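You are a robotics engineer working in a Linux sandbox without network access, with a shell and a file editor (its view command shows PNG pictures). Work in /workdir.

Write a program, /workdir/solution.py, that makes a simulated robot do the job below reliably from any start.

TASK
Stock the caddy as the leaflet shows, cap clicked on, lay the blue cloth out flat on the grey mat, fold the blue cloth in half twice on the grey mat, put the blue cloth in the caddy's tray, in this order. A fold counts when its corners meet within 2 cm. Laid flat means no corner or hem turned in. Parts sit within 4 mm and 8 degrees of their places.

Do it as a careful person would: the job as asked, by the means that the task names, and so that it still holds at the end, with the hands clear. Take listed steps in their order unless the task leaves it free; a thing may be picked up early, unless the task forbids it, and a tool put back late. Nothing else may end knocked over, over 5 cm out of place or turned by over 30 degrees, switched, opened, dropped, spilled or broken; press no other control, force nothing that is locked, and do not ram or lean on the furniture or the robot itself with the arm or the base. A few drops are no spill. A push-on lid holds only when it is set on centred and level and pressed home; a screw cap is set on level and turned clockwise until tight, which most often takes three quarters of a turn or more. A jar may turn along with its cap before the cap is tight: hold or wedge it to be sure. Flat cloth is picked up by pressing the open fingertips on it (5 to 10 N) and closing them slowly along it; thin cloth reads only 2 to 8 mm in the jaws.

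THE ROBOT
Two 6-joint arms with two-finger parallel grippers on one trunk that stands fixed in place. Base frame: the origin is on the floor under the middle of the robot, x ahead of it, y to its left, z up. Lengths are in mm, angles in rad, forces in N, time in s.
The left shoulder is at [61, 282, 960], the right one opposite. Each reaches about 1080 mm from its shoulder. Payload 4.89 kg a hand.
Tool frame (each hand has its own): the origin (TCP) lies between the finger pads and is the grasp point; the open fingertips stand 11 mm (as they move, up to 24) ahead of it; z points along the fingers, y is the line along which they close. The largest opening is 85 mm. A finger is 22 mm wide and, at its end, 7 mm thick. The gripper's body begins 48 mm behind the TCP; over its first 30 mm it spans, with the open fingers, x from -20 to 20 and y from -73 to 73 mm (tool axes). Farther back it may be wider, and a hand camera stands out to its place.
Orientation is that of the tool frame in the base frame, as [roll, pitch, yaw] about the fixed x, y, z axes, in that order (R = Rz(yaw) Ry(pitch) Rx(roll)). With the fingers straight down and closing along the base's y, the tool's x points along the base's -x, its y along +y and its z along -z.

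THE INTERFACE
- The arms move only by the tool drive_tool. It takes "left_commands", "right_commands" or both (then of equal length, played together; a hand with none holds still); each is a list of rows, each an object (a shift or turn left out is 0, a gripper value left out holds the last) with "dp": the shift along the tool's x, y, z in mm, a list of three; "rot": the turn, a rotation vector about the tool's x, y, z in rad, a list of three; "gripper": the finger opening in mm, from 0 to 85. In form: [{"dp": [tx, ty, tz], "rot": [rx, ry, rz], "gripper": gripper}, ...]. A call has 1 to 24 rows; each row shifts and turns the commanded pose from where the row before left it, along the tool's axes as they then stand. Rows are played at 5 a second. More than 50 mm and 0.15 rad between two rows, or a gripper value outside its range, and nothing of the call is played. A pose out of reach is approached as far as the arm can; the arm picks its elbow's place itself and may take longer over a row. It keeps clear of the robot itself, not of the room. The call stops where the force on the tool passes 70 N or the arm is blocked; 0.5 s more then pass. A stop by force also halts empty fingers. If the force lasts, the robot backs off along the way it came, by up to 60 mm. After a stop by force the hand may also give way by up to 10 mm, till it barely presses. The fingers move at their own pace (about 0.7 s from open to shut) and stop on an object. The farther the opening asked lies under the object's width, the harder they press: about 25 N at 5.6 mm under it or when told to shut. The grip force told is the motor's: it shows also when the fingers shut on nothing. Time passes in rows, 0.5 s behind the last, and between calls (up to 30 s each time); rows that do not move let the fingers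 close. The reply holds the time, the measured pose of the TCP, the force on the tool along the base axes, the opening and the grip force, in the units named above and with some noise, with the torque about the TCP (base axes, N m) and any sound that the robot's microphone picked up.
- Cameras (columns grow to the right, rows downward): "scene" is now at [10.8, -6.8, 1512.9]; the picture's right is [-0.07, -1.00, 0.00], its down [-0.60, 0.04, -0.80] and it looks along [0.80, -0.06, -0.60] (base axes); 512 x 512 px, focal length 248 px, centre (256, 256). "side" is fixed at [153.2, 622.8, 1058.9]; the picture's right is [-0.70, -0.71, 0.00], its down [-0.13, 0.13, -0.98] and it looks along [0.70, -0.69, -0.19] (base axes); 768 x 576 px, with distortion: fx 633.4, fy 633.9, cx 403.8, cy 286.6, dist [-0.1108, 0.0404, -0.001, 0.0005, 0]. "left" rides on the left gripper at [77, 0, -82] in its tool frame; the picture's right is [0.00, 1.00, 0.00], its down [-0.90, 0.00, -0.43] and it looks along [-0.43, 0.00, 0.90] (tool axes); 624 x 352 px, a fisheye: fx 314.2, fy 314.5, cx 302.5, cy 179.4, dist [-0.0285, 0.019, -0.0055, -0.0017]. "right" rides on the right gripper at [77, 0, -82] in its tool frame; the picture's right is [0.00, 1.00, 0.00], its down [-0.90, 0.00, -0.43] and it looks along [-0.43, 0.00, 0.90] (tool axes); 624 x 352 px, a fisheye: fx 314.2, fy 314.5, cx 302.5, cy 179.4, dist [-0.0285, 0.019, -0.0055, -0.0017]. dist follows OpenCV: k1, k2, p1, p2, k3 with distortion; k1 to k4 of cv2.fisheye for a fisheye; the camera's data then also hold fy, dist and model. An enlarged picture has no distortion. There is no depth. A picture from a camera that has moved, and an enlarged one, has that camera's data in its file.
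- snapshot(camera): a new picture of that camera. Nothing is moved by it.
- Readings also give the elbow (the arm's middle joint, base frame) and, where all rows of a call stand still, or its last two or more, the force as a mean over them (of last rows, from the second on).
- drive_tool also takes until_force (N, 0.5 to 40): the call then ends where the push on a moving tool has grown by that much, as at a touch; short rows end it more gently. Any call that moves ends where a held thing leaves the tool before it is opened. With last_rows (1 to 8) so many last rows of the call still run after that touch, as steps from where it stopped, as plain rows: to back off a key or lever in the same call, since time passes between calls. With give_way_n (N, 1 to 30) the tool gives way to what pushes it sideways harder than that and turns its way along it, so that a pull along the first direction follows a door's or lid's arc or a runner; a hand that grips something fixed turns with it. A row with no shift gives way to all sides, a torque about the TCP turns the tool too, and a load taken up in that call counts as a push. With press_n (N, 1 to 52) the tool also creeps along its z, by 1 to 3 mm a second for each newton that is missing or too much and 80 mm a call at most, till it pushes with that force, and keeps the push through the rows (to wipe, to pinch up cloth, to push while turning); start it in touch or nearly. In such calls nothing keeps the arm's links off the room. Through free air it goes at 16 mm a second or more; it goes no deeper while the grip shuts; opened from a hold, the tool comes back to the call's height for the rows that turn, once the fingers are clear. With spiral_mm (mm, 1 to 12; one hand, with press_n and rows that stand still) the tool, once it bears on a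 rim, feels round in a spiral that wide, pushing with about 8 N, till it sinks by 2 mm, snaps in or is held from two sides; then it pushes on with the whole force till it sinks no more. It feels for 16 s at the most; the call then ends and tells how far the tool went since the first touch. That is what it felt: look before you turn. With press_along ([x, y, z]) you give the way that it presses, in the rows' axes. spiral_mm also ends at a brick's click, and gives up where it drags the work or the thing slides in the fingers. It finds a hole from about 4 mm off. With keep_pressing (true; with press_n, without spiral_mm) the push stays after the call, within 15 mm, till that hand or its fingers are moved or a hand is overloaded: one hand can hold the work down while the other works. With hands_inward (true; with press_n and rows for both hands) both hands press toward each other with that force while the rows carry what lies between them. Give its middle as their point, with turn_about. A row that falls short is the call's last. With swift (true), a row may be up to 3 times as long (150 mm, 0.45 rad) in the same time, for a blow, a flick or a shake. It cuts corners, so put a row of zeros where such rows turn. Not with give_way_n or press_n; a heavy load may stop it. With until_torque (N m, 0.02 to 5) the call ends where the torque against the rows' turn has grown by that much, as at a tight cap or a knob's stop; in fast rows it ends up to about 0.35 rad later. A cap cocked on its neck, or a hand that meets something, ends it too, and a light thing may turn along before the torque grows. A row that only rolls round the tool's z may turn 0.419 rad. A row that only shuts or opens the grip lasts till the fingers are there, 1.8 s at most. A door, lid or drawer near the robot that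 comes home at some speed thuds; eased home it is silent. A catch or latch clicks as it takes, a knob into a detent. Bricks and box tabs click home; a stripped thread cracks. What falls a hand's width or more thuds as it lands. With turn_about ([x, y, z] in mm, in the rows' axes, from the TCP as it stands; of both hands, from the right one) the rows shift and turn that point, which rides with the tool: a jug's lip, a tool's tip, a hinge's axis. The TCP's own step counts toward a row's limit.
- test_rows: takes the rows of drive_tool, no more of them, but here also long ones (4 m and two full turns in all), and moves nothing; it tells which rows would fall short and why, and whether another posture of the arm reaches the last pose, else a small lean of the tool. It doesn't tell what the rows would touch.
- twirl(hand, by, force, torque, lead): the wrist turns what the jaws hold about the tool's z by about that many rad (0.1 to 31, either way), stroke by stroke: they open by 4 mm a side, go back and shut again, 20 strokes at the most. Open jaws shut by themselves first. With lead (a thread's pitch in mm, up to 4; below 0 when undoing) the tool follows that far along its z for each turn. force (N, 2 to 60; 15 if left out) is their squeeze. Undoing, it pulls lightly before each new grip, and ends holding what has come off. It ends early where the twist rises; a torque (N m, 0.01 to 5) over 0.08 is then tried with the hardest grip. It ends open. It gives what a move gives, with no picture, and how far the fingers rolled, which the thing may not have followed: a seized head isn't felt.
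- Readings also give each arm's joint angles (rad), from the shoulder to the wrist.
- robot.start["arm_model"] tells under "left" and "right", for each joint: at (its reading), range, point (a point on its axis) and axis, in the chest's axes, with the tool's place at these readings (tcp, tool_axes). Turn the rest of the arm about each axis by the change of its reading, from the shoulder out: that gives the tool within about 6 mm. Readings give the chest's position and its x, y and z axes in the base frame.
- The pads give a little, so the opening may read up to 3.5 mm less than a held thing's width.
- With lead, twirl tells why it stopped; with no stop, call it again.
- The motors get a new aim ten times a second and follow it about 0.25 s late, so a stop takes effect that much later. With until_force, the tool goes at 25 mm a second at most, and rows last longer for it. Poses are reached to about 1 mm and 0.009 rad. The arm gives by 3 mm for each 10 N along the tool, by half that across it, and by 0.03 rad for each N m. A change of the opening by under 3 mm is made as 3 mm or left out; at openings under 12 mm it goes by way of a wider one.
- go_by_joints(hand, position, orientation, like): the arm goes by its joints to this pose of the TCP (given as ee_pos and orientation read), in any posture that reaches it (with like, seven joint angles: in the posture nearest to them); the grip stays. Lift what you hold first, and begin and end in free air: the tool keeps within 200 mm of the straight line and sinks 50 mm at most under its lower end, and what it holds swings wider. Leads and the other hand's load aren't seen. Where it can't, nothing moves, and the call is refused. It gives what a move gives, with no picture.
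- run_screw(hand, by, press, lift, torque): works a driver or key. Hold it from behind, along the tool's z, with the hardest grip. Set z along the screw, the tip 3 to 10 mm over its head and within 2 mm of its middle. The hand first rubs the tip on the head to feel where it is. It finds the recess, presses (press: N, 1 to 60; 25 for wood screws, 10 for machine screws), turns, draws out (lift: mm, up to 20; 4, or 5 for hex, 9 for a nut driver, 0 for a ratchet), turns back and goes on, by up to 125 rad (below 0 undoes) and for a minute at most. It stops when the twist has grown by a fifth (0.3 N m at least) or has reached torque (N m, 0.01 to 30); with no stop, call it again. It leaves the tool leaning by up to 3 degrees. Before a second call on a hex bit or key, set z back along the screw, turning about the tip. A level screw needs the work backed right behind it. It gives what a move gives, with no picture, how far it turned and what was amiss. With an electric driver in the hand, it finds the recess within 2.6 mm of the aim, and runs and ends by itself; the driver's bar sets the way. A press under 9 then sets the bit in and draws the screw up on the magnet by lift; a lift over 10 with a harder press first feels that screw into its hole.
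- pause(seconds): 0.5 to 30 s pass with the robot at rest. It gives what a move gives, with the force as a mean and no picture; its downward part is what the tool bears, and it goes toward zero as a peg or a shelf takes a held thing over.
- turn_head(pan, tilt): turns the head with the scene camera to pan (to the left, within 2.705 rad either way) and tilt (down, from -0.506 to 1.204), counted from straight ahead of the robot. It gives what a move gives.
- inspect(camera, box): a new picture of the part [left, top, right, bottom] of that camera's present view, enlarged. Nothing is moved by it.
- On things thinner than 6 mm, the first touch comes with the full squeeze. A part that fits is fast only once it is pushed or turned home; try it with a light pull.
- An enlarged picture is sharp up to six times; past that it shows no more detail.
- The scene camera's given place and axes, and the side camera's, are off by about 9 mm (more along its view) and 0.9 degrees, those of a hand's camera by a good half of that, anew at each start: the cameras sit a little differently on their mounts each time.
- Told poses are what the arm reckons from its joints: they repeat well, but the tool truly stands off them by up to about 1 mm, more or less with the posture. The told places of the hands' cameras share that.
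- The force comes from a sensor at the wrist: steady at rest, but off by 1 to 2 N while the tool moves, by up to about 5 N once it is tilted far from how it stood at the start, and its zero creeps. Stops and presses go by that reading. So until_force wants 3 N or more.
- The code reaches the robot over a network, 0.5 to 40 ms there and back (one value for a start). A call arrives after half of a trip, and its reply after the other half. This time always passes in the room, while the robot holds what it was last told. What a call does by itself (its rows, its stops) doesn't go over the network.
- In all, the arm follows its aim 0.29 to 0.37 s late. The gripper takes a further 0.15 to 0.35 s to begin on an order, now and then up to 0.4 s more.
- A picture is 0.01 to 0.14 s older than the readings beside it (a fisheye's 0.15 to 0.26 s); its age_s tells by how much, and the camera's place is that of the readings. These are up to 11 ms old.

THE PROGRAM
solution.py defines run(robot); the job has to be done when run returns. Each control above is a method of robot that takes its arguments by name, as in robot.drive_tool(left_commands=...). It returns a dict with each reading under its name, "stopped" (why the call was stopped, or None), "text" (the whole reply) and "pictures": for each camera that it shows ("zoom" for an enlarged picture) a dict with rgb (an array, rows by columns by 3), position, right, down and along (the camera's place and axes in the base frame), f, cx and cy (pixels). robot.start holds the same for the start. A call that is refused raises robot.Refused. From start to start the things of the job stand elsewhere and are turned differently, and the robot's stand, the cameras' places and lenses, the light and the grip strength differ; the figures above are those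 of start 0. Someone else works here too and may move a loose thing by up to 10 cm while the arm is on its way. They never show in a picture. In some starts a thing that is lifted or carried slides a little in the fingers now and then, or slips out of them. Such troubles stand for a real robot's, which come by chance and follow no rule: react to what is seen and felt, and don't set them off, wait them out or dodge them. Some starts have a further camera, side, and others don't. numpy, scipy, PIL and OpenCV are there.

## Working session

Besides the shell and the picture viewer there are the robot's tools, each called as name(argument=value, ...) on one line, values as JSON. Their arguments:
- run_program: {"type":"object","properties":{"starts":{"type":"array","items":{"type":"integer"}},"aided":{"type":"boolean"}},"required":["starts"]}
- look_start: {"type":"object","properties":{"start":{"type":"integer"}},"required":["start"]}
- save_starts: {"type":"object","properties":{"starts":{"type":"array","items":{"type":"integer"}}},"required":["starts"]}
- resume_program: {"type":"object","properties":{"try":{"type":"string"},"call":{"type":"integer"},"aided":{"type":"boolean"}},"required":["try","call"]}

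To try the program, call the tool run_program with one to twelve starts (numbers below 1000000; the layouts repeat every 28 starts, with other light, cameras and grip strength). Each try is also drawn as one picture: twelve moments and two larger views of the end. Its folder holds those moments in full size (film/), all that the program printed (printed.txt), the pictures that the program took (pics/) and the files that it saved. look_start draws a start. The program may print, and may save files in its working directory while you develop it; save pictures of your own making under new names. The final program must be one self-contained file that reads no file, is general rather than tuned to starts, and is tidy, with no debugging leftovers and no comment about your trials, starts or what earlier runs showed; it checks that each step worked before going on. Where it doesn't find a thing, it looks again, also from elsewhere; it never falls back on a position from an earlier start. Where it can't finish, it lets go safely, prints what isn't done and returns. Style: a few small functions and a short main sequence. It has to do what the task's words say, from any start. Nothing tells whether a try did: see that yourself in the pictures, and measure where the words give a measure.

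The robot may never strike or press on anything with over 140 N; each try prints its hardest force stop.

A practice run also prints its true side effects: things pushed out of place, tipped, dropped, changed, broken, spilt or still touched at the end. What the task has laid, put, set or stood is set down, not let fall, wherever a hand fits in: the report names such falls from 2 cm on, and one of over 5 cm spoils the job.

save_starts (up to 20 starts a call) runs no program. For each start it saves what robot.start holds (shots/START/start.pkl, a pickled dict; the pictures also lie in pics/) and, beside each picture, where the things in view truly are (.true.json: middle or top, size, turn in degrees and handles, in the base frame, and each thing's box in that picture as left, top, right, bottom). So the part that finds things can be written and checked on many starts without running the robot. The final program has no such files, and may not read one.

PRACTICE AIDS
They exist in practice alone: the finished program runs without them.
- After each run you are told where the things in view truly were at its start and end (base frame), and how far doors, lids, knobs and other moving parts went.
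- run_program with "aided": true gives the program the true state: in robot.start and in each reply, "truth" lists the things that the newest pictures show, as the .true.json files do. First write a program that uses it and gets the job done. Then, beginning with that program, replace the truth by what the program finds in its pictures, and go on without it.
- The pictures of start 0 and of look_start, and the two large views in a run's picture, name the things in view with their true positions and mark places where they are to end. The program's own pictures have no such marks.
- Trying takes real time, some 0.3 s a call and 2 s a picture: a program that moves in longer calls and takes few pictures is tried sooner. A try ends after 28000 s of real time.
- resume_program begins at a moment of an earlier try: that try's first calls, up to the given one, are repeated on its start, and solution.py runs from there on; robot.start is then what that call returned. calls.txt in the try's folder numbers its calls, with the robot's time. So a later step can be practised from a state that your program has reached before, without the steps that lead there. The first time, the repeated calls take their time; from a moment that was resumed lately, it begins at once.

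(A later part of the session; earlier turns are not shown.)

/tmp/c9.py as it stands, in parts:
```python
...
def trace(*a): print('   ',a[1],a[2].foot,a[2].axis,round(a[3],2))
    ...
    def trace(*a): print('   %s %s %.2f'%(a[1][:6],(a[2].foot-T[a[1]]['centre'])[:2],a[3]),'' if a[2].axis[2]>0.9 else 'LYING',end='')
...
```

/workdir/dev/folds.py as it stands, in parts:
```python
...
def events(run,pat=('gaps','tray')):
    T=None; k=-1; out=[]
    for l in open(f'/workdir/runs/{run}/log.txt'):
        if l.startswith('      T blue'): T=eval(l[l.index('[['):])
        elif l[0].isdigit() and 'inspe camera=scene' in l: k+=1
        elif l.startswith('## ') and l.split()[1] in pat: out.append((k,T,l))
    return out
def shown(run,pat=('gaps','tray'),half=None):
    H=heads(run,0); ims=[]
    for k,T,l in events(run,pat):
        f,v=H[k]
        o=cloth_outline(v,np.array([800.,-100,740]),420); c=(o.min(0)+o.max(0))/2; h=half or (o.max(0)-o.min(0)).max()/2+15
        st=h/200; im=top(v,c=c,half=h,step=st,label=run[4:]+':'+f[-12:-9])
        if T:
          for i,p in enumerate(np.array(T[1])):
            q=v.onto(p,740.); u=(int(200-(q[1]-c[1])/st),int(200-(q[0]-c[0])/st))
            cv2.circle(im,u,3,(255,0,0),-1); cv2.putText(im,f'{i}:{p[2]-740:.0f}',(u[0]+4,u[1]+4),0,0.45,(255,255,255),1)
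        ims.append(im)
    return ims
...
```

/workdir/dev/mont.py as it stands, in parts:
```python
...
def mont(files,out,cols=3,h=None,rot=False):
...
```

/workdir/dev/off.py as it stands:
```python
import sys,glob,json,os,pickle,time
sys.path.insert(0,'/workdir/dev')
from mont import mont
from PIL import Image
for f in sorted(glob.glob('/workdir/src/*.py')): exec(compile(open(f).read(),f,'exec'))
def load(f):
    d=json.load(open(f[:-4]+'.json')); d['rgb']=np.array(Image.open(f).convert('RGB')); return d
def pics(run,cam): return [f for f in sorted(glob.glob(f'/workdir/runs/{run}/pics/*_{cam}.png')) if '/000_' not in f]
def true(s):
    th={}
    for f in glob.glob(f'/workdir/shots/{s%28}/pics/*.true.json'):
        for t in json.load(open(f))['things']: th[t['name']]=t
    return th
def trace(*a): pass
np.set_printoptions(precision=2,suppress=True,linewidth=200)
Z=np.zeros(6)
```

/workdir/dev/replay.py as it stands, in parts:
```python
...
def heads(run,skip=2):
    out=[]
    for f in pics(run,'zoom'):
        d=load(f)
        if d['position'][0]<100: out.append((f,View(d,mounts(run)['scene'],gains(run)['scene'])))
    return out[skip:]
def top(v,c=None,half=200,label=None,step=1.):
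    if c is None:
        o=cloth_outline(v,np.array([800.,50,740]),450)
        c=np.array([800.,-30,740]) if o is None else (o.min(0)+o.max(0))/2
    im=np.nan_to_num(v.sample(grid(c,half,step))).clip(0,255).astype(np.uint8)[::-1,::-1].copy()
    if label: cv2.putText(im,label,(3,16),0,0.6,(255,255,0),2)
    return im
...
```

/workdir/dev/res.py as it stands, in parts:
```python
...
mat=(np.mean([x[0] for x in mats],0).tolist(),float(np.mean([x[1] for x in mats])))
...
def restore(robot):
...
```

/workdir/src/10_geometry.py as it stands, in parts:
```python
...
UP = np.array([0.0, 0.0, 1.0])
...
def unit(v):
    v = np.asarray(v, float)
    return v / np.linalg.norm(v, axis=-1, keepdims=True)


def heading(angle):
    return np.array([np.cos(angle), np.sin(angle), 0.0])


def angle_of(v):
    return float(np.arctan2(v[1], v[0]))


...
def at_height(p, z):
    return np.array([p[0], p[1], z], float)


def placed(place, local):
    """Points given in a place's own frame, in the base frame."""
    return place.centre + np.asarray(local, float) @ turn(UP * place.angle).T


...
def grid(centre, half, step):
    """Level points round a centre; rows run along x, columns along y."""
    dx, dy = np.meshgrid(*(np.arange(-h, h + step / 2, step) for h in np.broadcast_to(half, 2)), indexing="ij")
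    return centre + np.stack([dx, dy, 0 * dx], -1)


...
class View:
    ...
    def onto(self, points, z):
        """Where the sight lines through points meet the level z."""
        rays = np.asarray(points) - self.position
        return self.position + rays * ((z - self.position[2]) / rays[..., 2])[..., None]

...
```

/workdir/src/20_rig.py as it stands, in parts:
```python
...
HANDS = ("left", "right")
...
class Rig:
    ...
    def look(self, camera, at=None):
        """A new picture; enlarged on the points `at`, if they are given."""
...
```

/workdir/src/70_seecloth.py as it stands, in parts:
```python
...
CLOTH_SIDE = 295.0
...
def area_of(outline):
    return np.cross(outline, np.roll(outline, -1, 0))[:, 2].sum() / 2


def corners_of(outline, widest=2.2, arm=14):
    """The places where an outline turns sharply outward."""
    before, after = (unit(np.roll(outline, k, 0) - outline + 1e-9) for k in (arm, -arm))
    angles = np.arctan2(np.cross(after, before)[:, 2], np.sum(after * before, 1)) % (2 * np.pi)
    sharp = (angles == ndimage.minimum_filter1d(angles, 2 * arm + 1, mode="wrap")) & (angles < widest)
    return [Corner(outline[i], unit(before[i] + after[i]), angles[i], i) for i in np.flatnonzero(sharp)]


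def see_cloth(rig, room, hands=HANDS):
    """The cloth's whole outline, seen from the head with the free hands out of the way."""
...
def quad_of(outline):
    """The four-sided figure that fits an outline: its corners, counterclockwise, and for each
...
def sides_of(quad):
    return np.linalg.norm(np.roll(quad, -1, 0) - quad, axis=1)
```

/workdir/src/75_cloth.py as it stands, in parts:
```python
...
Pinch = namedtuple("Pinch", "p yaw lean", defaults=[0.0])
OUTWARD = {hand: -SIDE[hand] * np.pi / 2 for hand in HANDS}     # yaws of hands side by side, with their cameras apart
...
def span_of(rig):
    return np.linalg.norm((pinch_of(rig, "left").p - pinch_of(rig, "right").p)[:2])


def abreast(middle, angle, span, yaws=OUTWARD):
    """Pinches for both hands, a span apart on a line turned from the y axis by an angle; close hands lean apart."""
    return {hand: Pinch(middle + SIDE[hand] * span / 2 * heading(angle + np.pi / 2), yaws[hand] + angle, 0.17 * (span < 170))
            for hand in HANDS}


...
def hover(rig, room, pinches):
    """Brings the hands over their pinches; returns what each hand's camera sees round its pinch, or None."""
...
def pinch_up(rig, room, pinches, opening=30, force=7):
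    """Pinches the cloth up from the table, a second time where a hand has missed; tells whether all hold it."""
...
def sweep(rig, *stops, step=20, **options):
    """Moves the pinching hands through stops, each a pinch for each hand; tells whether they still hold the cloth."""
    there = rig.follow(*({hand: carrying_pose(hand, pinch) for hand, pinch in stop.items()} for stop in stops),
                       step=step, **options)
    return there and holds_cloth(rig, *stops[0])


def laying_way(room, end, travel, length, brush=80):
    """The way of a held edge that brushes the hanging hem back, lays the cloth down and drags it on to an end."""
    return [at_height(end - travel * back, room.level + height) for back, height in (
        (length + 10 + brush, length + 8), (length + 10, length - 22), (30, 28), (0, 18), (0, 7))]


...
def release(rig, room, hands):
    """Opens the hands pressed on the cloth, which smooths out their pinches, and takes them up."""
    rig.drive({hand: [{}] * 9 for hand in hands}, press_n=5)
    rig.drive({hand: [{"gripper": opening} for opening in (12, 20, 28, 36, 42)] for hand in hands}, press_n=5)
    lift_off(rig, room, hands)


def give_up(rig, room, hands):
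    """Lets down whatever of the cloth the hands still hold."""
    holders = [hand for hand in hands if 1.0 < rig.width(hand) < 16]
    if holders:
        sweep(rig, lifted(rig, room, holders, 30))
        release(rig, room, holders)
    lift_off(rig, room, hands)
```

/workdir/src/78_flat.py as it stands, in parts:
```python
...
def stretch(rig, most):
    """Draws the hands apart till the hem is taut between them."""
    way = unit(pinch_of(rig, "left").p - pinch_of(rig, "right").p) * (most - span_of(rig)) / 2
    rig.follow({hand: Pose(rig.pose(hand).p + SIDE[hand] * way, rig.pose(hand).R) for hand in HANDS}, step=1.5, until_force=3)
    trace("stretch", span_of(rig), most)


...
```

View /tmp/a.png

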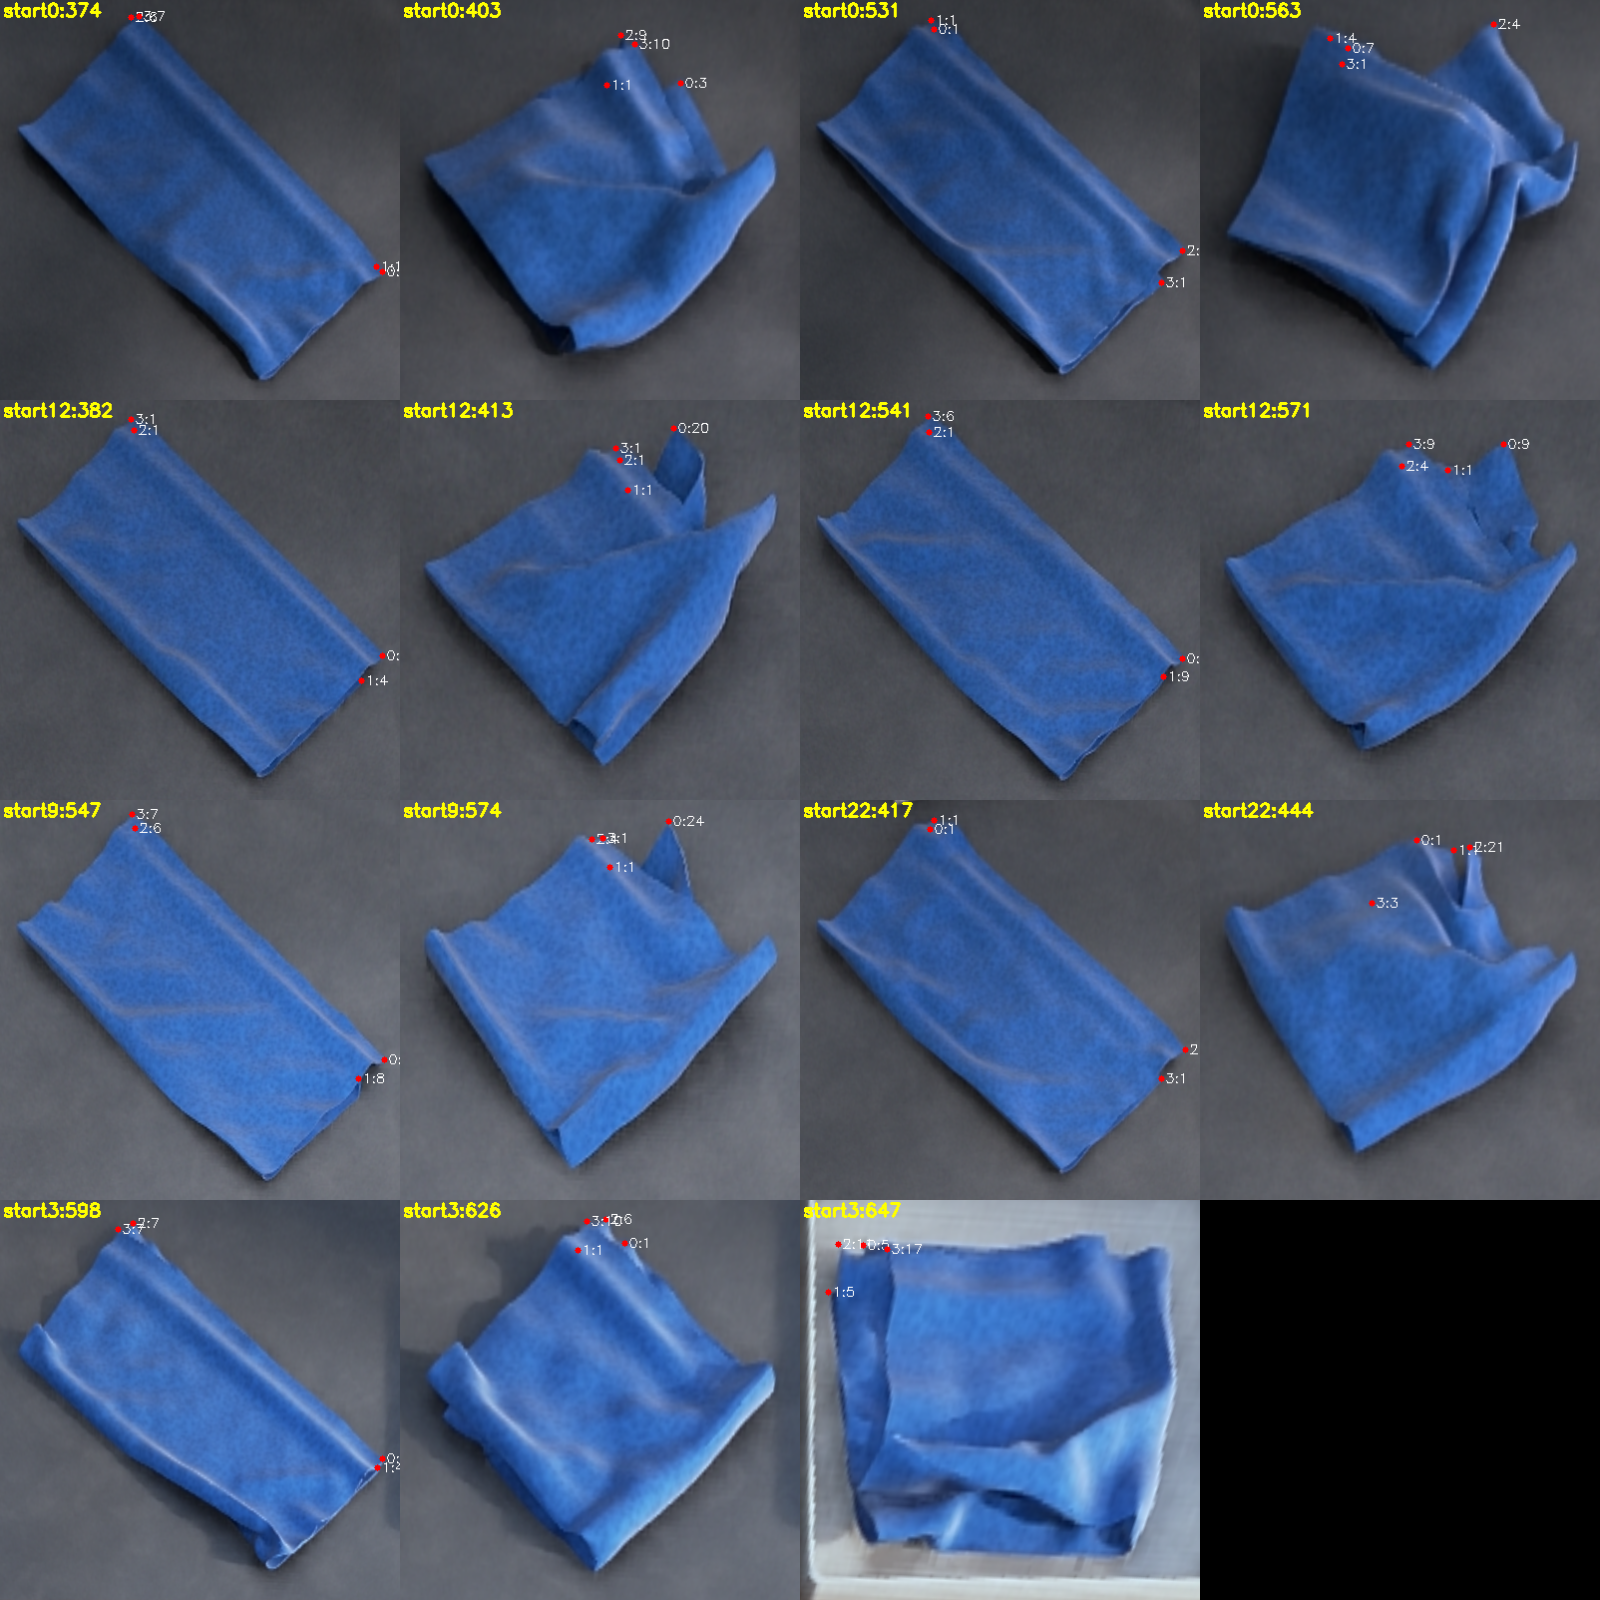

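```bash
cd /workdir; cat > dev/unr.py <<'E'
import sys
exec(open('/workdir/dev/folds.py').read().split("if __name__")[0])
n=int(sys.argv[1]); ims=[]
for r in sys.argv[2:]:
    row=shown(r,('kite','state'),215)[1:1+n]
    ims+=row+[np.zeros((5,5,3),np.uint8)]*(n-len(row))
mont(ims,'/tmp/a.png',n,1600//n)
E
python3 dev/unr.py 6 028_start0 028_start1 028_start2 028_start3 028_start6 028_start9 028_start22
```

```text
Traceback (most recent call last):
  File "/workdir/dev/unr.py", line 5, in <module>
    row=shown(r,('kite','state'),215)[1:1+n]
        ~~~~~^^^^^^^^^^^^^^^^^^^^^^^^
  File "<string>", line 15, in shown
AttributeError: 'NoneType' object has no attribute 'min'
```

View /tmp/a.png

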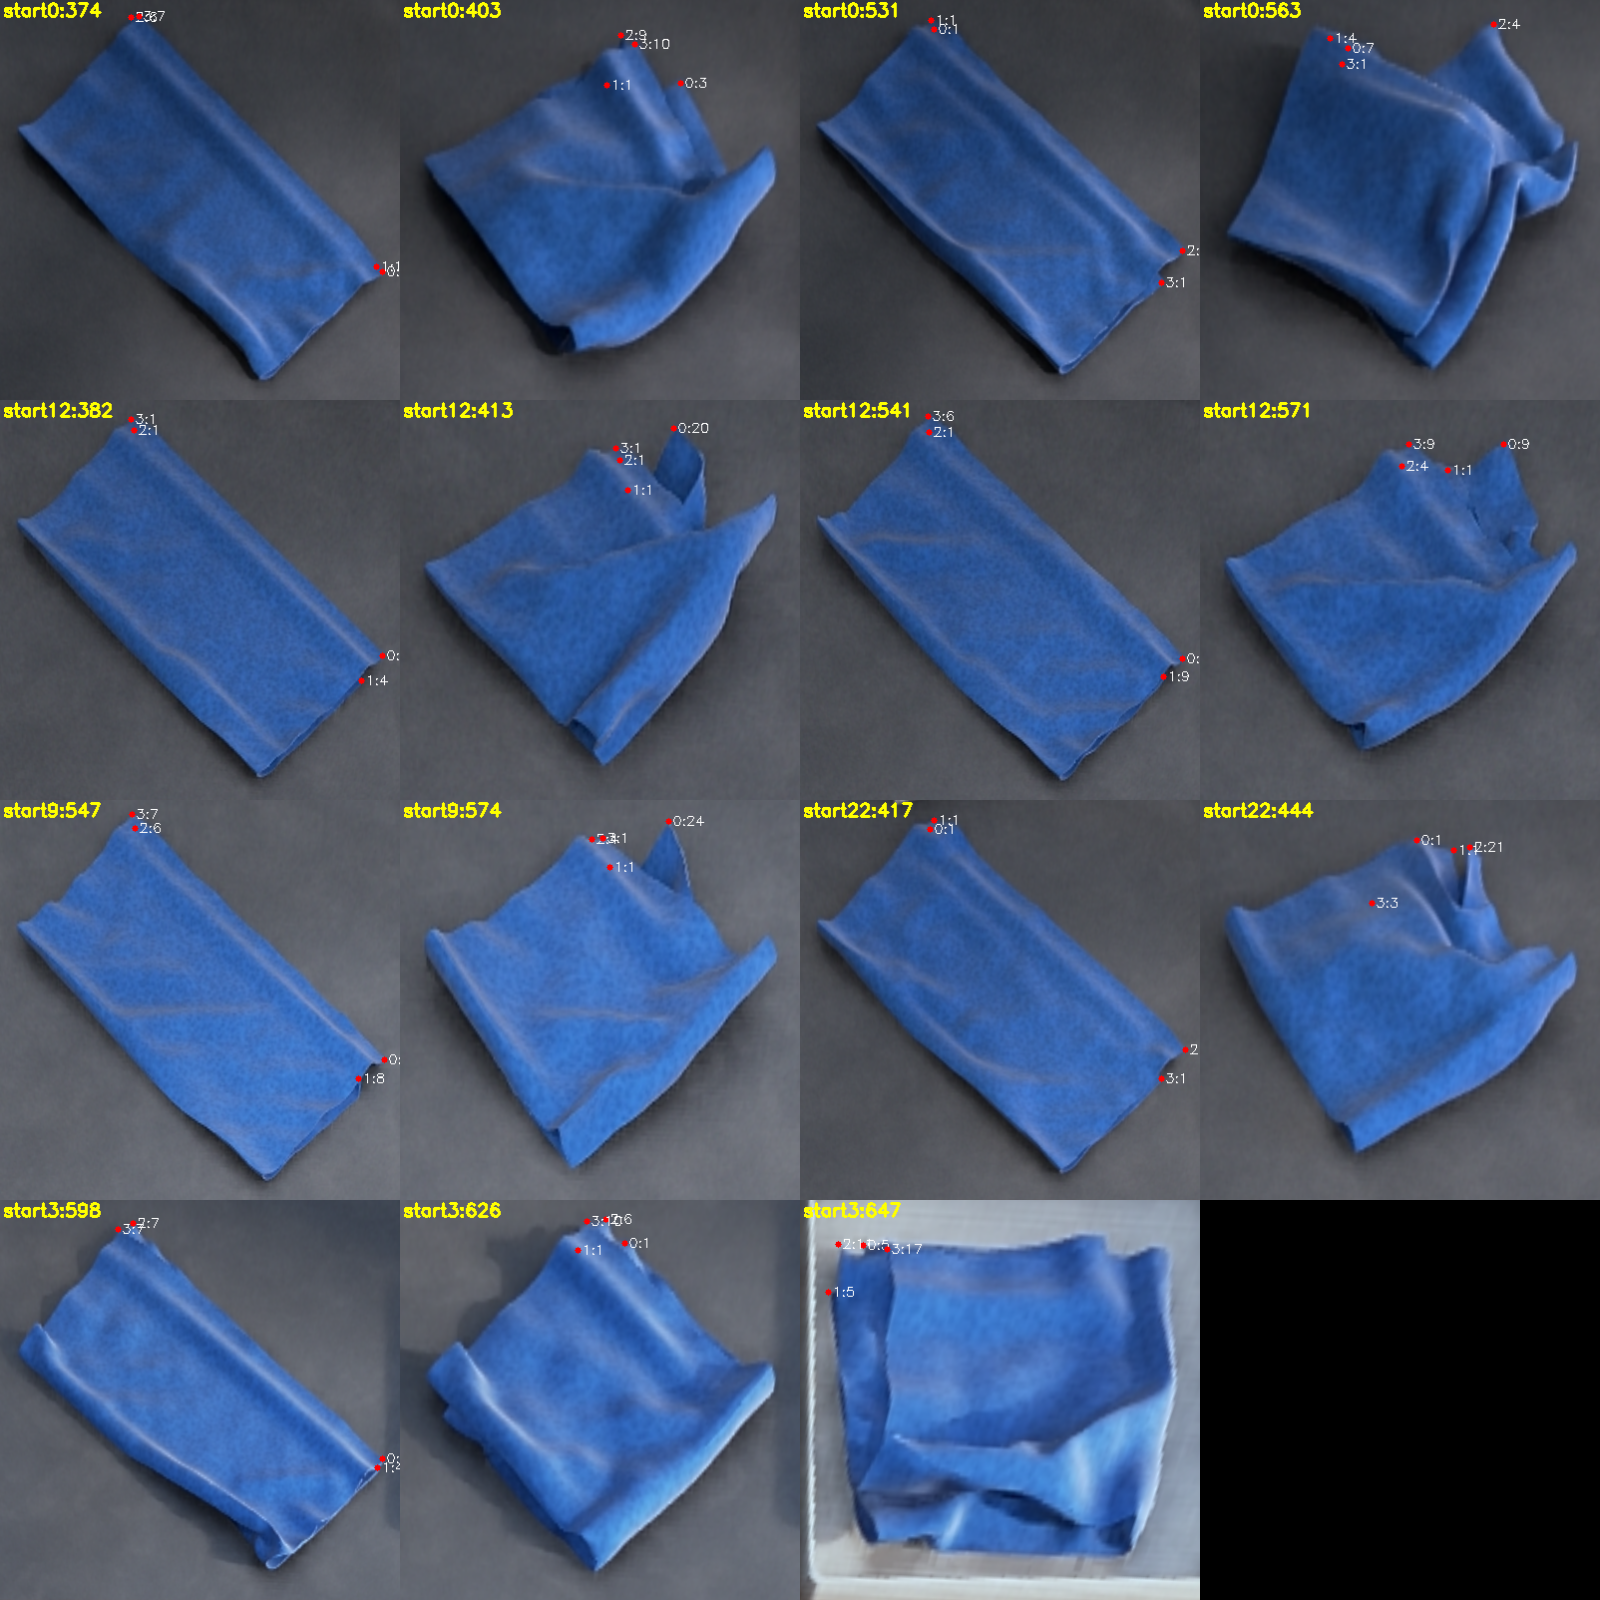

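```bash
cd /workdir; sed -i 's/o=cloth_outline(v,np.array(\[800.,-100,740\]),420); c=/o=cloth_outline(v,np.array([800.,0,740]),500)\n        if o is None: continue\n        c=/' dev/folds.py; sed -i 's/def shown(run,pat=(.gaps.,.tray.),half=None):/def shown(run,pat=("gaps","tray"),half=None,sel=slice(None)):/; s/in events(run,pat):/in events(run,pat)[sel]:/' dev/folds.py; sed -i 's/215)\[1:1+n\]/215,slice(1,1+n))/' dev/unr.py; python3 dev/unr.py 6 028_start0 028_start1 028_start2 028_start3 028_start6 028_start9 028_start22 && echo ok
```

```text
ok
```

View /tmp/a.png

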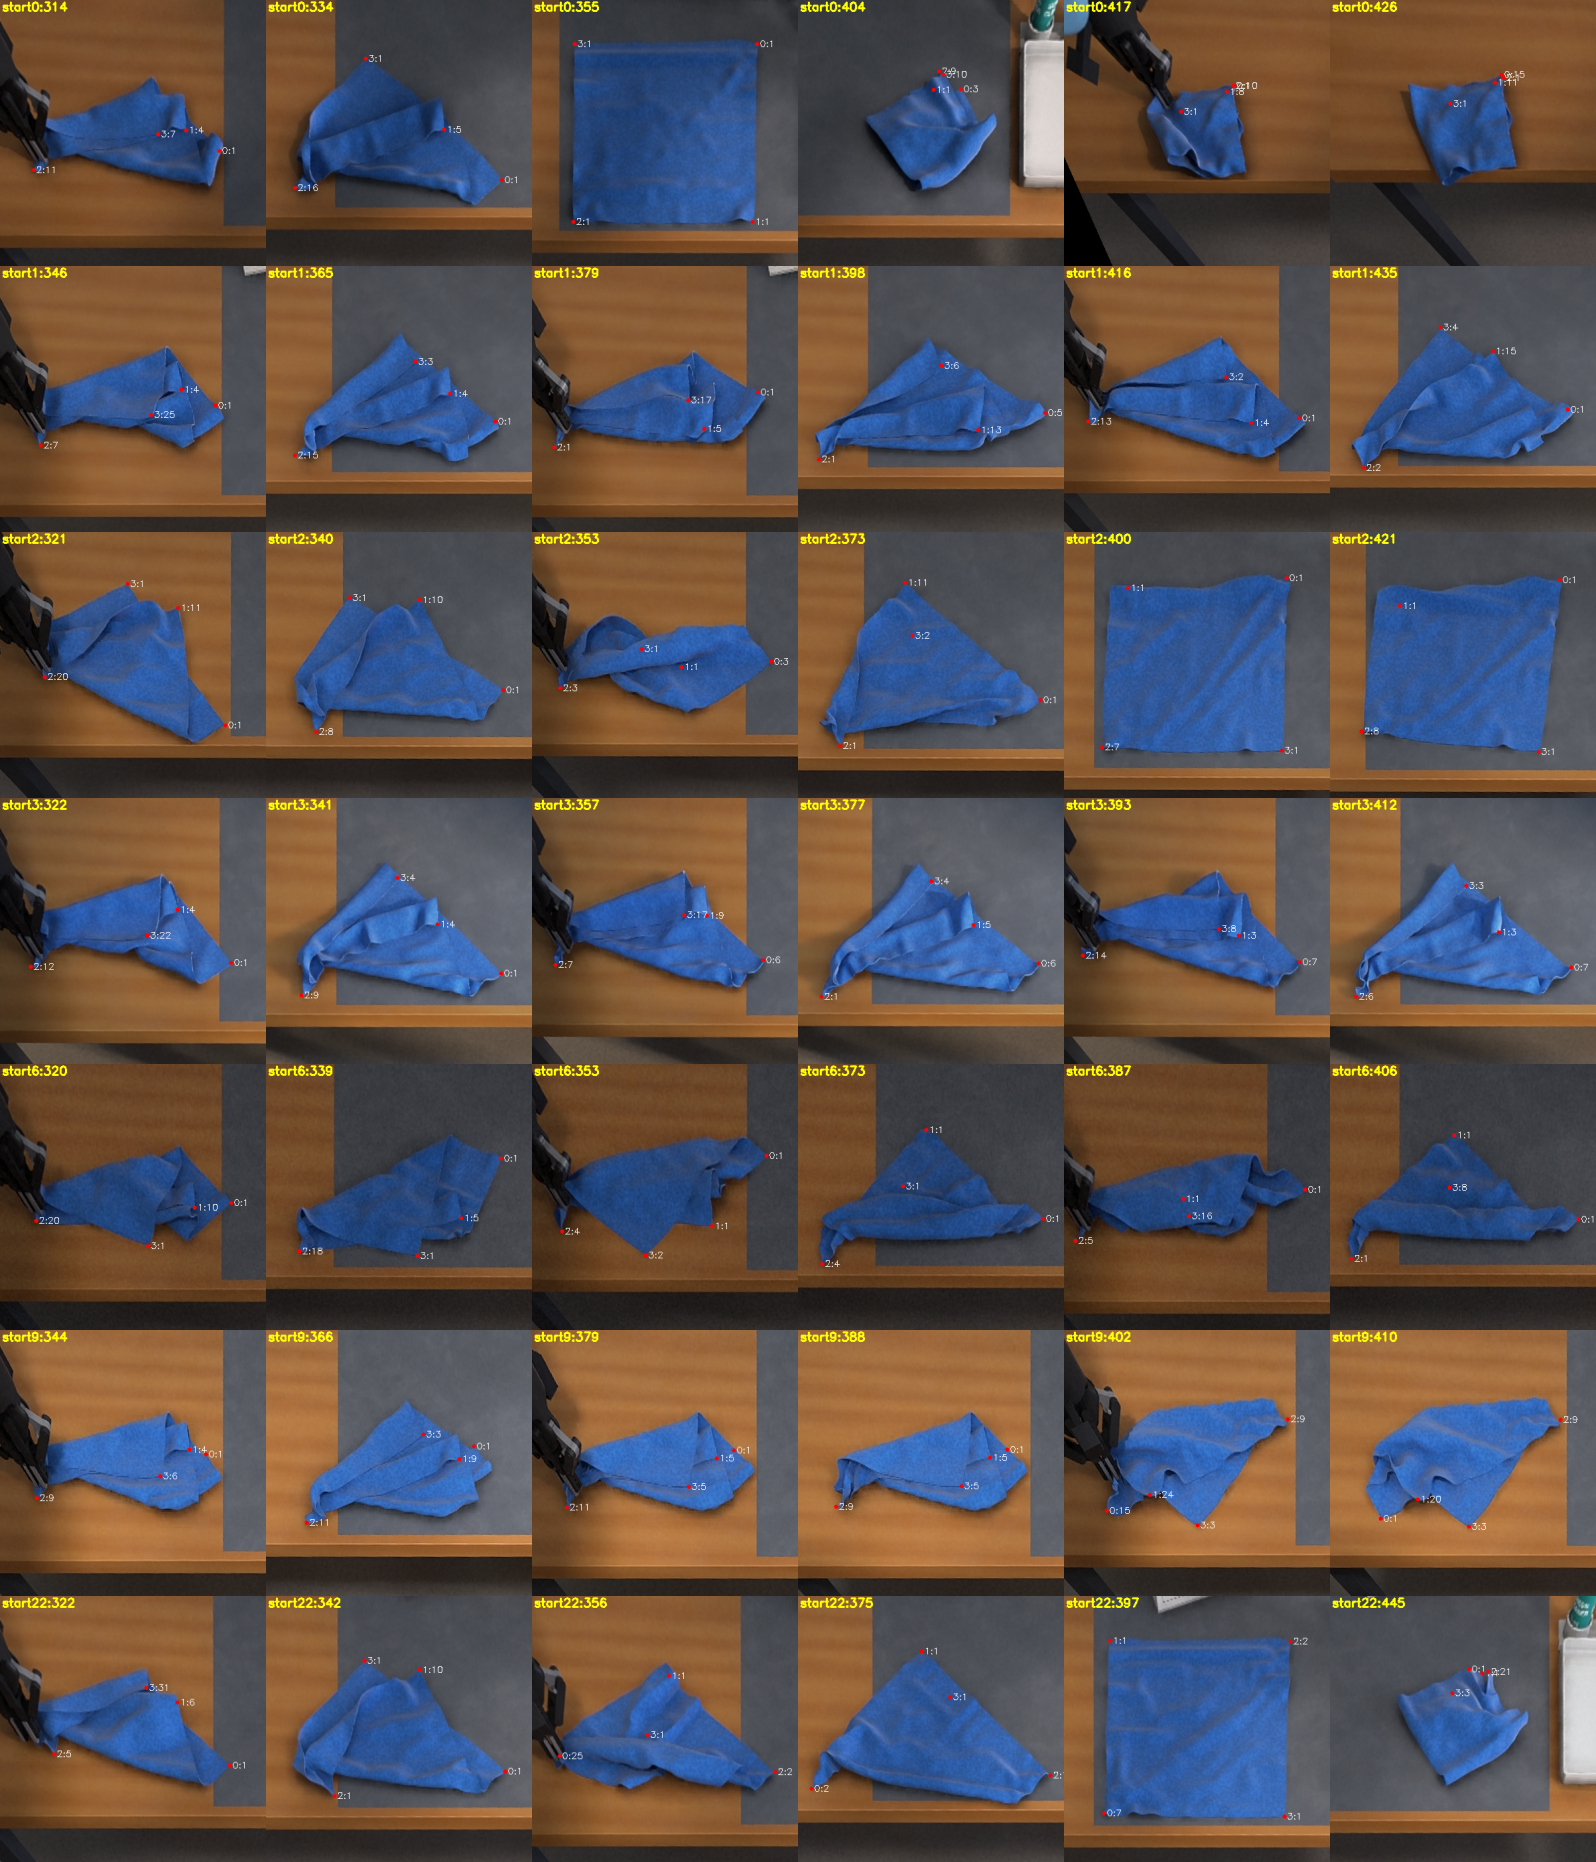

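```bash
cd /workdir; grep -n "T blue" runs/028_start0/log.txt | head -3; python3 - <<'E'
import json,glob
for s in (0,1,5,13,20):
    for f in glob.glob(f'/workdir/shots/{s}/pics/*scene*.true.json'):
        for t in json.load(open(f))['things']:
            if 'cloth' in t['name']: print(s,{k:v for k,v in t.items() if k not in('box',)})
E
cat > /tmp/t.py <<'E'
exec(open('/workdir/dev/folds.py').read().split("if __name__")[0])
ims=[]
for r in ('028_start0','028_start3'):
    k,T,l=events(r,('state',))[0]
    f,v=heads(r,0)[k]
    c=np.array([756,256,740.]); st=0.36
    im=top(v,c=c,half=144,step=st)
    ims.append(im)
    if T:
      for i,p in enumerate(np.array(T[1])):
        q=v.onto(p,740.); u=(int(400-(q[1]-c[1])/st),int(400-(q[0]-c[0])/st))
        cv2.circle(im,u,3,(255,0,0),-1); cv2.putText(im,f'{i}:{p[2]-740:.0f}',(u[0]+4,u[1]+4),0,0.45,(255,255,255),1)
mont(ims,'/tmp/a.png',2,800)
E
python3 /tmp/t.py
```

```text
405:      T blue cloth [[755.0, 256.0, 757.0], [[801.0, 354.0, 741.0], [755.0, 279.0, 741.0], [644.0, 172.0, 741.0], [820.0, 243.0, 741.0]], 0.21, 789.0]
407:      T blue cloth [[755.0, 256.0, 757.0], [[801.0, 354.0, 741.0], [755.0, 279.0, 741.0], [645.0, 171.0, 741.0], [820.0, 244.0, 741.0]], 0.21, 789.0]
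409:      T blue cloth [[754.0, 253.0, 757.0], [[800.0, 352.0, 741.0], [755.0, 279.0, 741.0], [646.0, 170.0, 751.0], [819.0, 246.0, 741.0]], 0.19, 789.0]
0 {'name': 'blue cloth', 'centre': [756.0, 256.0, 757.0], 'corners': [[779.0, 172.0, 755.0], [801.0, 354.0, 741.0], [746.0, 356.0, 755.0], [644.0, 172.0, 741.0]], 'top_z': 790.0, 'own_corners': [[801.0, 354.0, 741.0], [755.0, 279.0, 741.0], [644.0, 172.0, 741.0], [820.0, 243.0, 741.0]], 'lies_open': 0.21}
1 {'name': 'blue cloth', 'centre': [756.0, 256.0, 757.0], 'corners': [[779.0, 172.0, 755.0], [801.0, 354.0, 741.0], [746.0, 356.0, 755.0], [644.0, 172.0, 741.0]], 'top_z': 790.0, 'own_corners': [[801.0, 354.0, 741.0], [755.0, 279.0, 741.0], [644.0, 172.0, 741.0], [820.0, 243.0, 741.0]], 'lies_open': 0.21}
5 {'name': 'blue cloth', 'centre': [756.0, 256.0, 757.0], 'corners': [[779.0, 172.0, 755.0], [801.0, 354.0, 741.0], [746.0, 356.0, 755.0], [644.0, 172.0, 741.0]], 'top_z': 790.0, 'own_corners': [[801.0, 354.0, 741.0], [755.0, 279.0, 741.0], [644.0, 172.0, 741.0], [820.0, 243.0, 741.0]], 'lies_open': 0.21}
13 {'name': 'blue cloth', 'centre': [756.0, 256.0, 757.0], 'corners': [[779.0, 172.0, 755.0], [801.0, 354.0, 741.0], [746.0, 356.0, 755.0], [644.0, 172.0, 741.0]], 'top_z': 790.0, 'own_corners': [[801.0, 354.0, 741.0], [755.0, 279.0, 741.0], [644.0, 172.0, 741.0], [820.0, 243.0, 741.0]], 'lies_open': 0.21}
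20 {'name': 'blue cloth', 'centre': [756.0, 256.0, 757.0], 'corners': [[779.0, 172.0, 755.0], [801.0, 354.0, 741.0], [746.0, 356.0, 755.0], [644.0, 172.0, 741.0]], 'top_z': 790.0, 'own_corners': [[801.0, 354.0, 741.0], [755.0, 279.0, 741.0], [644.0, 172.0, 741.0], [820.0, 243.0, 741.0]], 'lies_open': 0.21}
```

View /tmp/a.png

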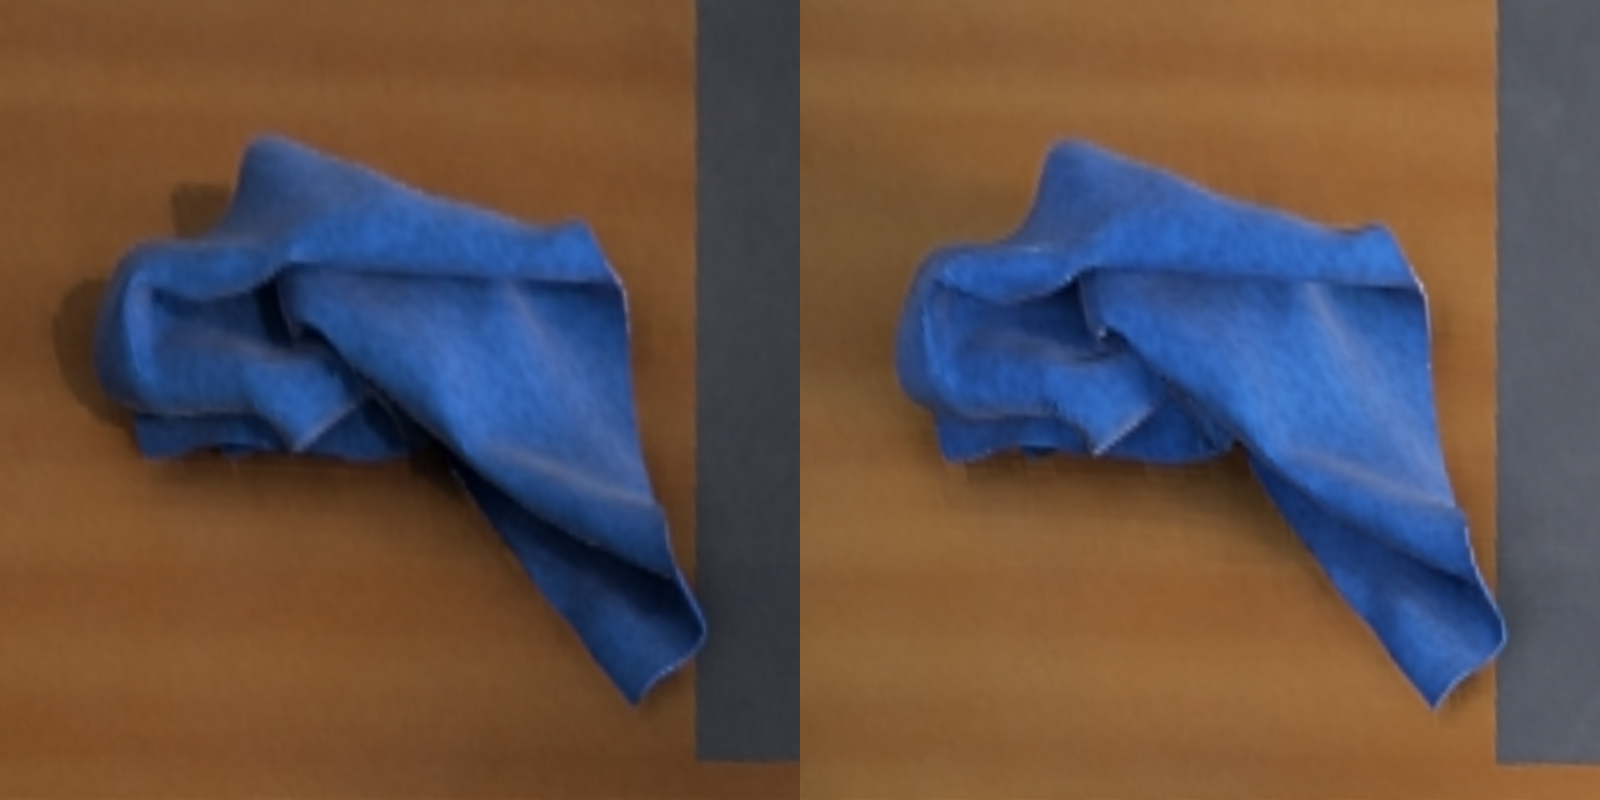

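```bash
cd /workdir; cat src/50_room.py | sed -n 1,174p; cat dev/build.sh; sed -n 40,46p runs/028_start0/calls.txt | cut -c1-150
```

```text
# ---------------------------------------------------------------- what is on the table

HOVER = 150.0                                   # TCP over the table, with the fingers clear of all parts


class Room:
    def __init__(self, mat, table):
        self.mat, self.table = mat, table
        self.level = mat.centre[2]
        self.caddy = None
        self.cloth = mat.centre                 # where the cloth was last seen or put
        self.tried = []                         # tips of the cloth that were of no use
        self.lies = {}                          # where each loose part was last seen or put
        self.seated = []
        self.walls, self.heap = [], []          # balls for the leaflet, and for the cloth

    def home(self, part):
        """Where a part belongs."""
        return Lie(placed(self.caddy, at_height(SOCKETS[part.socket], FLOOR + CAP_SEAT * (part is CAP))), UP)

    def balls(self, but=None, paint=None):
        """The parts and the sockets as balls; with a paint, only the pieces that have it."""
        lies = {**self.lies, **{part: self.home(part) for part in self.seated}}
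        balls = [ball for part, lie in lies.items() if part is not but for ball in part.balls(lie, paint)]
        if paint in ("white", None):
            balls += [(*placed(self.caddy, at - UP * r), r) for at, (_, r) in zip(SOCKETS, SOCKET_RADII)]
        if paint is None:
            balls += [(*placed(self.caddy, top - UP * 4), 4) for top, _ in OUTLINE]
        return balls

    def level_at(self, p):
        """The height of what lies under a point: the table, or the caddy's floor."""
        x, y, _ = (p - self.caddy.centre) @ turn(UP * self.caddy.angle)
        return self.level + FLOOR * bool(-108 < x < 158 and abs(y) < 108)


def rest(rig, *hands):
    """Takes hands up and out of the head's view."""
    ways = {hand: rig.over(hand, rest_pose(hand), 940) for hand in hands or HANDS
            if np.linalg.norm(rig.pose(hand).p - rest_pose(hand).p) > 20}
    for hand, way in ways.items():
        rig.move(hand, *way, step=48)


def camera_over(hand, target, height, yaws):
    """A pose in reach from which the hand's camera sees a point in the middle of its picture."""
    poses = []
    for lean in (0.0, 0.2, 0.4, 0.6):
        for yaw in yaws:
            R = facing_down(yaw, lean)
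            sight = R @ unit([-0.3, 0, 1])
            poses.append(Pose(target + sight * height / sight[2] - R @ [77, 0, -82], R))
    return next((pose for pose in poses if slack(hand, pose) > 0 and pose.p[0] > 450), None)


def sightings(rig, room, first=None):
    """Yields views of the table, each with the middle and reach of the patch that it shows:
    from the head, and then from the hands."""
    patches = [room.mat.centre + [40, dy, 0] for dy in (400, 0, -400, 800, -800)]
    patches = [patch for patch in patches if within(room.table, patch) > 80]
    if first is not None:
        patches.sort(key=lambda patch: np.linalg.norm(patch - first))
    rest(rig)
    for patch in patches:
        yield rig.look("scene", at=grid(patch + UP * 20, 270, 270)), patch, 270
    for patch in patches:
        hand = "left" if patch[1] > 0 else "right"
        for yaw in (0.0, -SIDE[hand]):
            pose = camera_over(hand, patch, 400, [yaw])
            if pose and rig.move(hand, *rig.over(hand, pose, room.level + 250), grip=85, exact=True):
                yield rig.look(hand), patch, 270
        rest(rig, hand)


def note_clutter(room, view, patch, reach):
    """Notes the cloth, and the foot of the standing leaflet, as things to keep clear of."""
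    points = grid(patch + [60, 0, 0], (reach + 60, reach), 6)
    rgb = view.sample(points)
    on_mat = abs((points - room.mat.centre) @ turn(UP * room.mat.angle))[..., :2].max(-1) < MAT_SIDE / 2 + 8
    pale = ndimage.binary_closing((painted("white", rgb) > 0.3) & ~on_mat, iterations=2)
    pale = ndimage.binary_opening(pale, np.ones((25, 6)))
    foot = pale & ~np.roll(pale, 1, 0) & (np.linalg.norm(points - room.caddy.centre, axis=-1) > 210)
    heap = view.onto(points[opened(painted("blue", rgb) > 0.5, 3)][::3], room.level + 22)
    room.heap = [b for b in room.heap if abs(b[1] - patch[1]) > reach] + [np.r_[p, 10] for p in heap]
    room.walls = [b for b in room.walls if abs(b[1] - patch[1]) > reach] + \
                 [np.r_[p + UP * z, 4] for p in points[foot][::2] for z in range(10, 270, 30)]


def spot(room, part, view, near, reach, lying=False, needed=0.4):
    """Looks for a loose part in one view and notes it; tells how well it fits there, or 0."""
    view = only_table(view, room.table, room.level, room.balls(but=part, paint=part.body))
    near = at_height(near, room.level_at(near))
    lie, score = find_standing(part, view, near, reach)
    if lying and score < 0.55:
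        fallen, fit = find_lying(part, view, near, reach)
        lie, score = (fallen, fit) if fit > score + 0.15 else (lie, score)
    trace("spot", part.name, lie, score)
    if score > needed:
        room.lies[part] = lie
    return score * (score > needed)


def survey(rig, room):
    """Looks over the table till all loose parts are found; the clearest sight of each counts."""
    fits = {part: 0.4 for part in SEARCH_ORDER if part not in room.seated}
    room.lies.clear()
    for view, patch, reach in sightings(rig, room):
        from_head = view.position[0] < 300
        if from_head:
            note_clutter(room, view, patch, reach)
        for part, fit in fits.items():
            if fit < 0.55:
                fits[part] = spot(room, part, view, patch, reach, lying=True, needed=fit) or fit
        if min(fits.values()) > (0.55 if from_head else 0.4):
            return


def survey_caddy(rig, room):
    first = room.caddy.centre if room.caddy else room.mat.centre - [0, 400, 0]
    for view, patch, reach in sightings(rig, room, first):
        caddy, score = find_caddy(view, patch, reach)
        trace("caddy", caddy, score)
        if score > 0.6:
            room.caddy = caddy
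            return
    raise Trouble("the caddy is not found")


def touch_table(rig, hand, spot):
    """The table's height, felt with the shut fingertips."""
    start = Pose(spot + UP * (tip_ahead(0) + 45), facing_down(0))
    rig.move(hand, *rig.over(hand, start, spot[2] + 220), grip=0)
    for depth, step in ((100, 5), (8, 1)):
        rig.move(hand, raised(rig.pose(hand), -depth), step=step, until_force=4)
        if not rig.reading["stopped"]:
            raise Trouble("the table is not felt")
        level = rig.pose(hand).p[2] - tip_ahead(0) + 0.3 * max(0, rig.reading[hand + "_wrist_force"][2])
        rig.move(hand, raised(rig.pose(hand), 4))
    return level


def get_bearings(rig):
    """Finds the mat and the table's height, and by them how the three cameras truly sit."""
    rest(rig)
    for pan, tilt in ((-0.05, 0.72), (0.3, 0.6), (-0.4, 0.6), (0, 0.95)):
        rig.turn_head(pan, tilt)
        mat = guess_mat(rig.lens("scene"))
        if mat is not None:
            break
    else:
        raise Trouble("the mat is not found")
    overview = rig.look("scene", at=grid(mat.centre, 270, 270))
    _, mat, _ = calibrate([overview], mat, [100, 100, 50, 0.3], (3, 0.005))
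    mat = Place(at_height(mat.centre, touch_table(rig, "right", placed(mat, (-80, -60, 0)))), mat.angle)
    found = []
    for hand in ("right", "left"):
        views, s = [], SIDE[hand]
        for dx, dy, height, yaw in ((-90, 0, 290, 0), (-150, -120, 165, 1.57), (-150, 160, 165, -1.57),
                                    (30, 150, 165, -2.6), (40, 140, 165, 0)):
            pose = Pose(placed(mat, (dx, s * dy, height)), facing_down(s * yaw))
            if slack(hand, pose) > 0 and rig.move(hand, *rig.over(hand, pose, mat.centre[2] + HOVER), grip=85, exact=True):
                views.append(rig.look(hand))
        rest(rig, hand)
        rig.mounts[hand], place, support = calibrate(views, mat, [50, 50, 0.3, 0.1], (5, 0.009))
        trace("calib", hand, rig.mounts[hand], place, support)
        if support < 100:
            raise Trouble("the mat's edges are not seen")
        found.append(place)
        rig.gains[hand] = white_balance(views[0], place)
    mat = Place(at_height(np.mean([place.centre for place in found], 0), mat.centre[2]),
                np.mean([place.angle for place in found]))
    rig.mounts["scene"], _, _ = calibrate([overview], mat, [0.3, 0.3, 0.3, 0.001], (9, 0.016))
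    rig.gains["scene"] = white_balance(overview, mat)
    return Room(mat, find_table(rig.lens("scene"), mat.centre[2]))
#!/bin/bash
# usage: build.sh main.py
cd /workdir; : > solution.py
for f in src/*.py dev/spy.py "$@"; do cat $f >> solution.py; printf "\n\n" >> solution.py; done
python3 -c "import ast;ast.parse(open('solution.py').read())"; wc -l solution.py
40 74.0 s drive_tool
41 75.3 s drive_tool
42 75.3 s snapshot
43 79.2 s drive_tool
44 79.7 s inspect
45 80.0 s inspect
46 84.8 s drive_tool
```

```bash
cd /workdir; cat > /tmp/e4.py <<'E'
def shot(rig, room, name):
    outline = see_cloth(rig, room); quad, strays = quad_of(outline)
    trace("state", area_of(outline) / CLOTH_SIDE ** 2, sides_of(quad), strays, name)
    return outline
def run(robot):
    t = robot.start["time_s"]
    S, sign, far = {79.2: (125, -1, "left"), 79.7: (125, 1, "left"), 80.0: (125, -1, "right")}[round(t, 1)]
    rig, room = restore(robot)
    near = "right" if far == "left" else "left"
    room.cloth = np.array([756, 256, room.level])
    outline = shot(rig, room, "heap")
    middle = outline.mean(0)
    tip = min(corners_of(outline, 2.6), key=lambda c: 40 * c.angle - np.linalg.norm(c.p - middle))
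    ring = np.roll(outline, -tip.index, 0)
    k = np.argmax(np.linalg.norm(ring - tip.p, axis=1) > S)
    along = unit(ring[k + 8] - ring[k - 8])
    b = ring[k] + 12 * np.cross(UP, along)
    pinches = {near: Pinch(tip.p + 28 * tip.inward, OUTWARD[near], 0.35), far: Pinch(b, OUTWARD[far], 0.35)}
    trace("flat", pinches)
    ok = hover(rig, room, pinches) and pinch_up(rig, room, pinches)
    if ok:
        span = span_of(rig)
        travel = heading(room.mat.angle) * sign
        room.cloth, length = placed(room.mat, (-35, 25, 0)), CLOTH_SIDE - 20
        way = laying_way(room, room.cloth + travel * (length - CLOTH_SIDE / 2), travel, length, 45 + 35 * travel[0])
        up = {h: p._replace(p=p.p + UP * 200) for h, p in pinches.items()}
        mid = (up["left"].p + up["right"].p) / 2
        angle = angle_of(up["left"].p - up["right"].p) - np.pi / 2
        turning = [{h: p._replace(yaw=OUTWARD[h], lean=0.35) for h, p in abreast(mid + UP * 130 * f, angle * (1 - f), span).items()} for f in (0.33, 0.66, 1)]
        ok = sweep(rig, up, *turning, abreast(at_height(room.cloth, way[0][2] + 50), room.mat.angle, span))
        if ok:
            rig.look("scene", at=grid(room.cloth + UP * 170, 200, 200))
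            stretch(rig, span + 80)
            rig.look("scene", at=grid(room.cloth + UP * 170, 200, 200))
            ok = sweep(rig, *(abreast(p, room.mat.angle, span_of(rig) - 2) for p in way))
    if ok: release(rig, room, HANDS)
    else: give_up(rig, room, HANDS)
    shot(rig, room, "partial")
E
python3 dev/res.py 028_start0 /tmp/e4.py
```

```text
1633 solution.py
```

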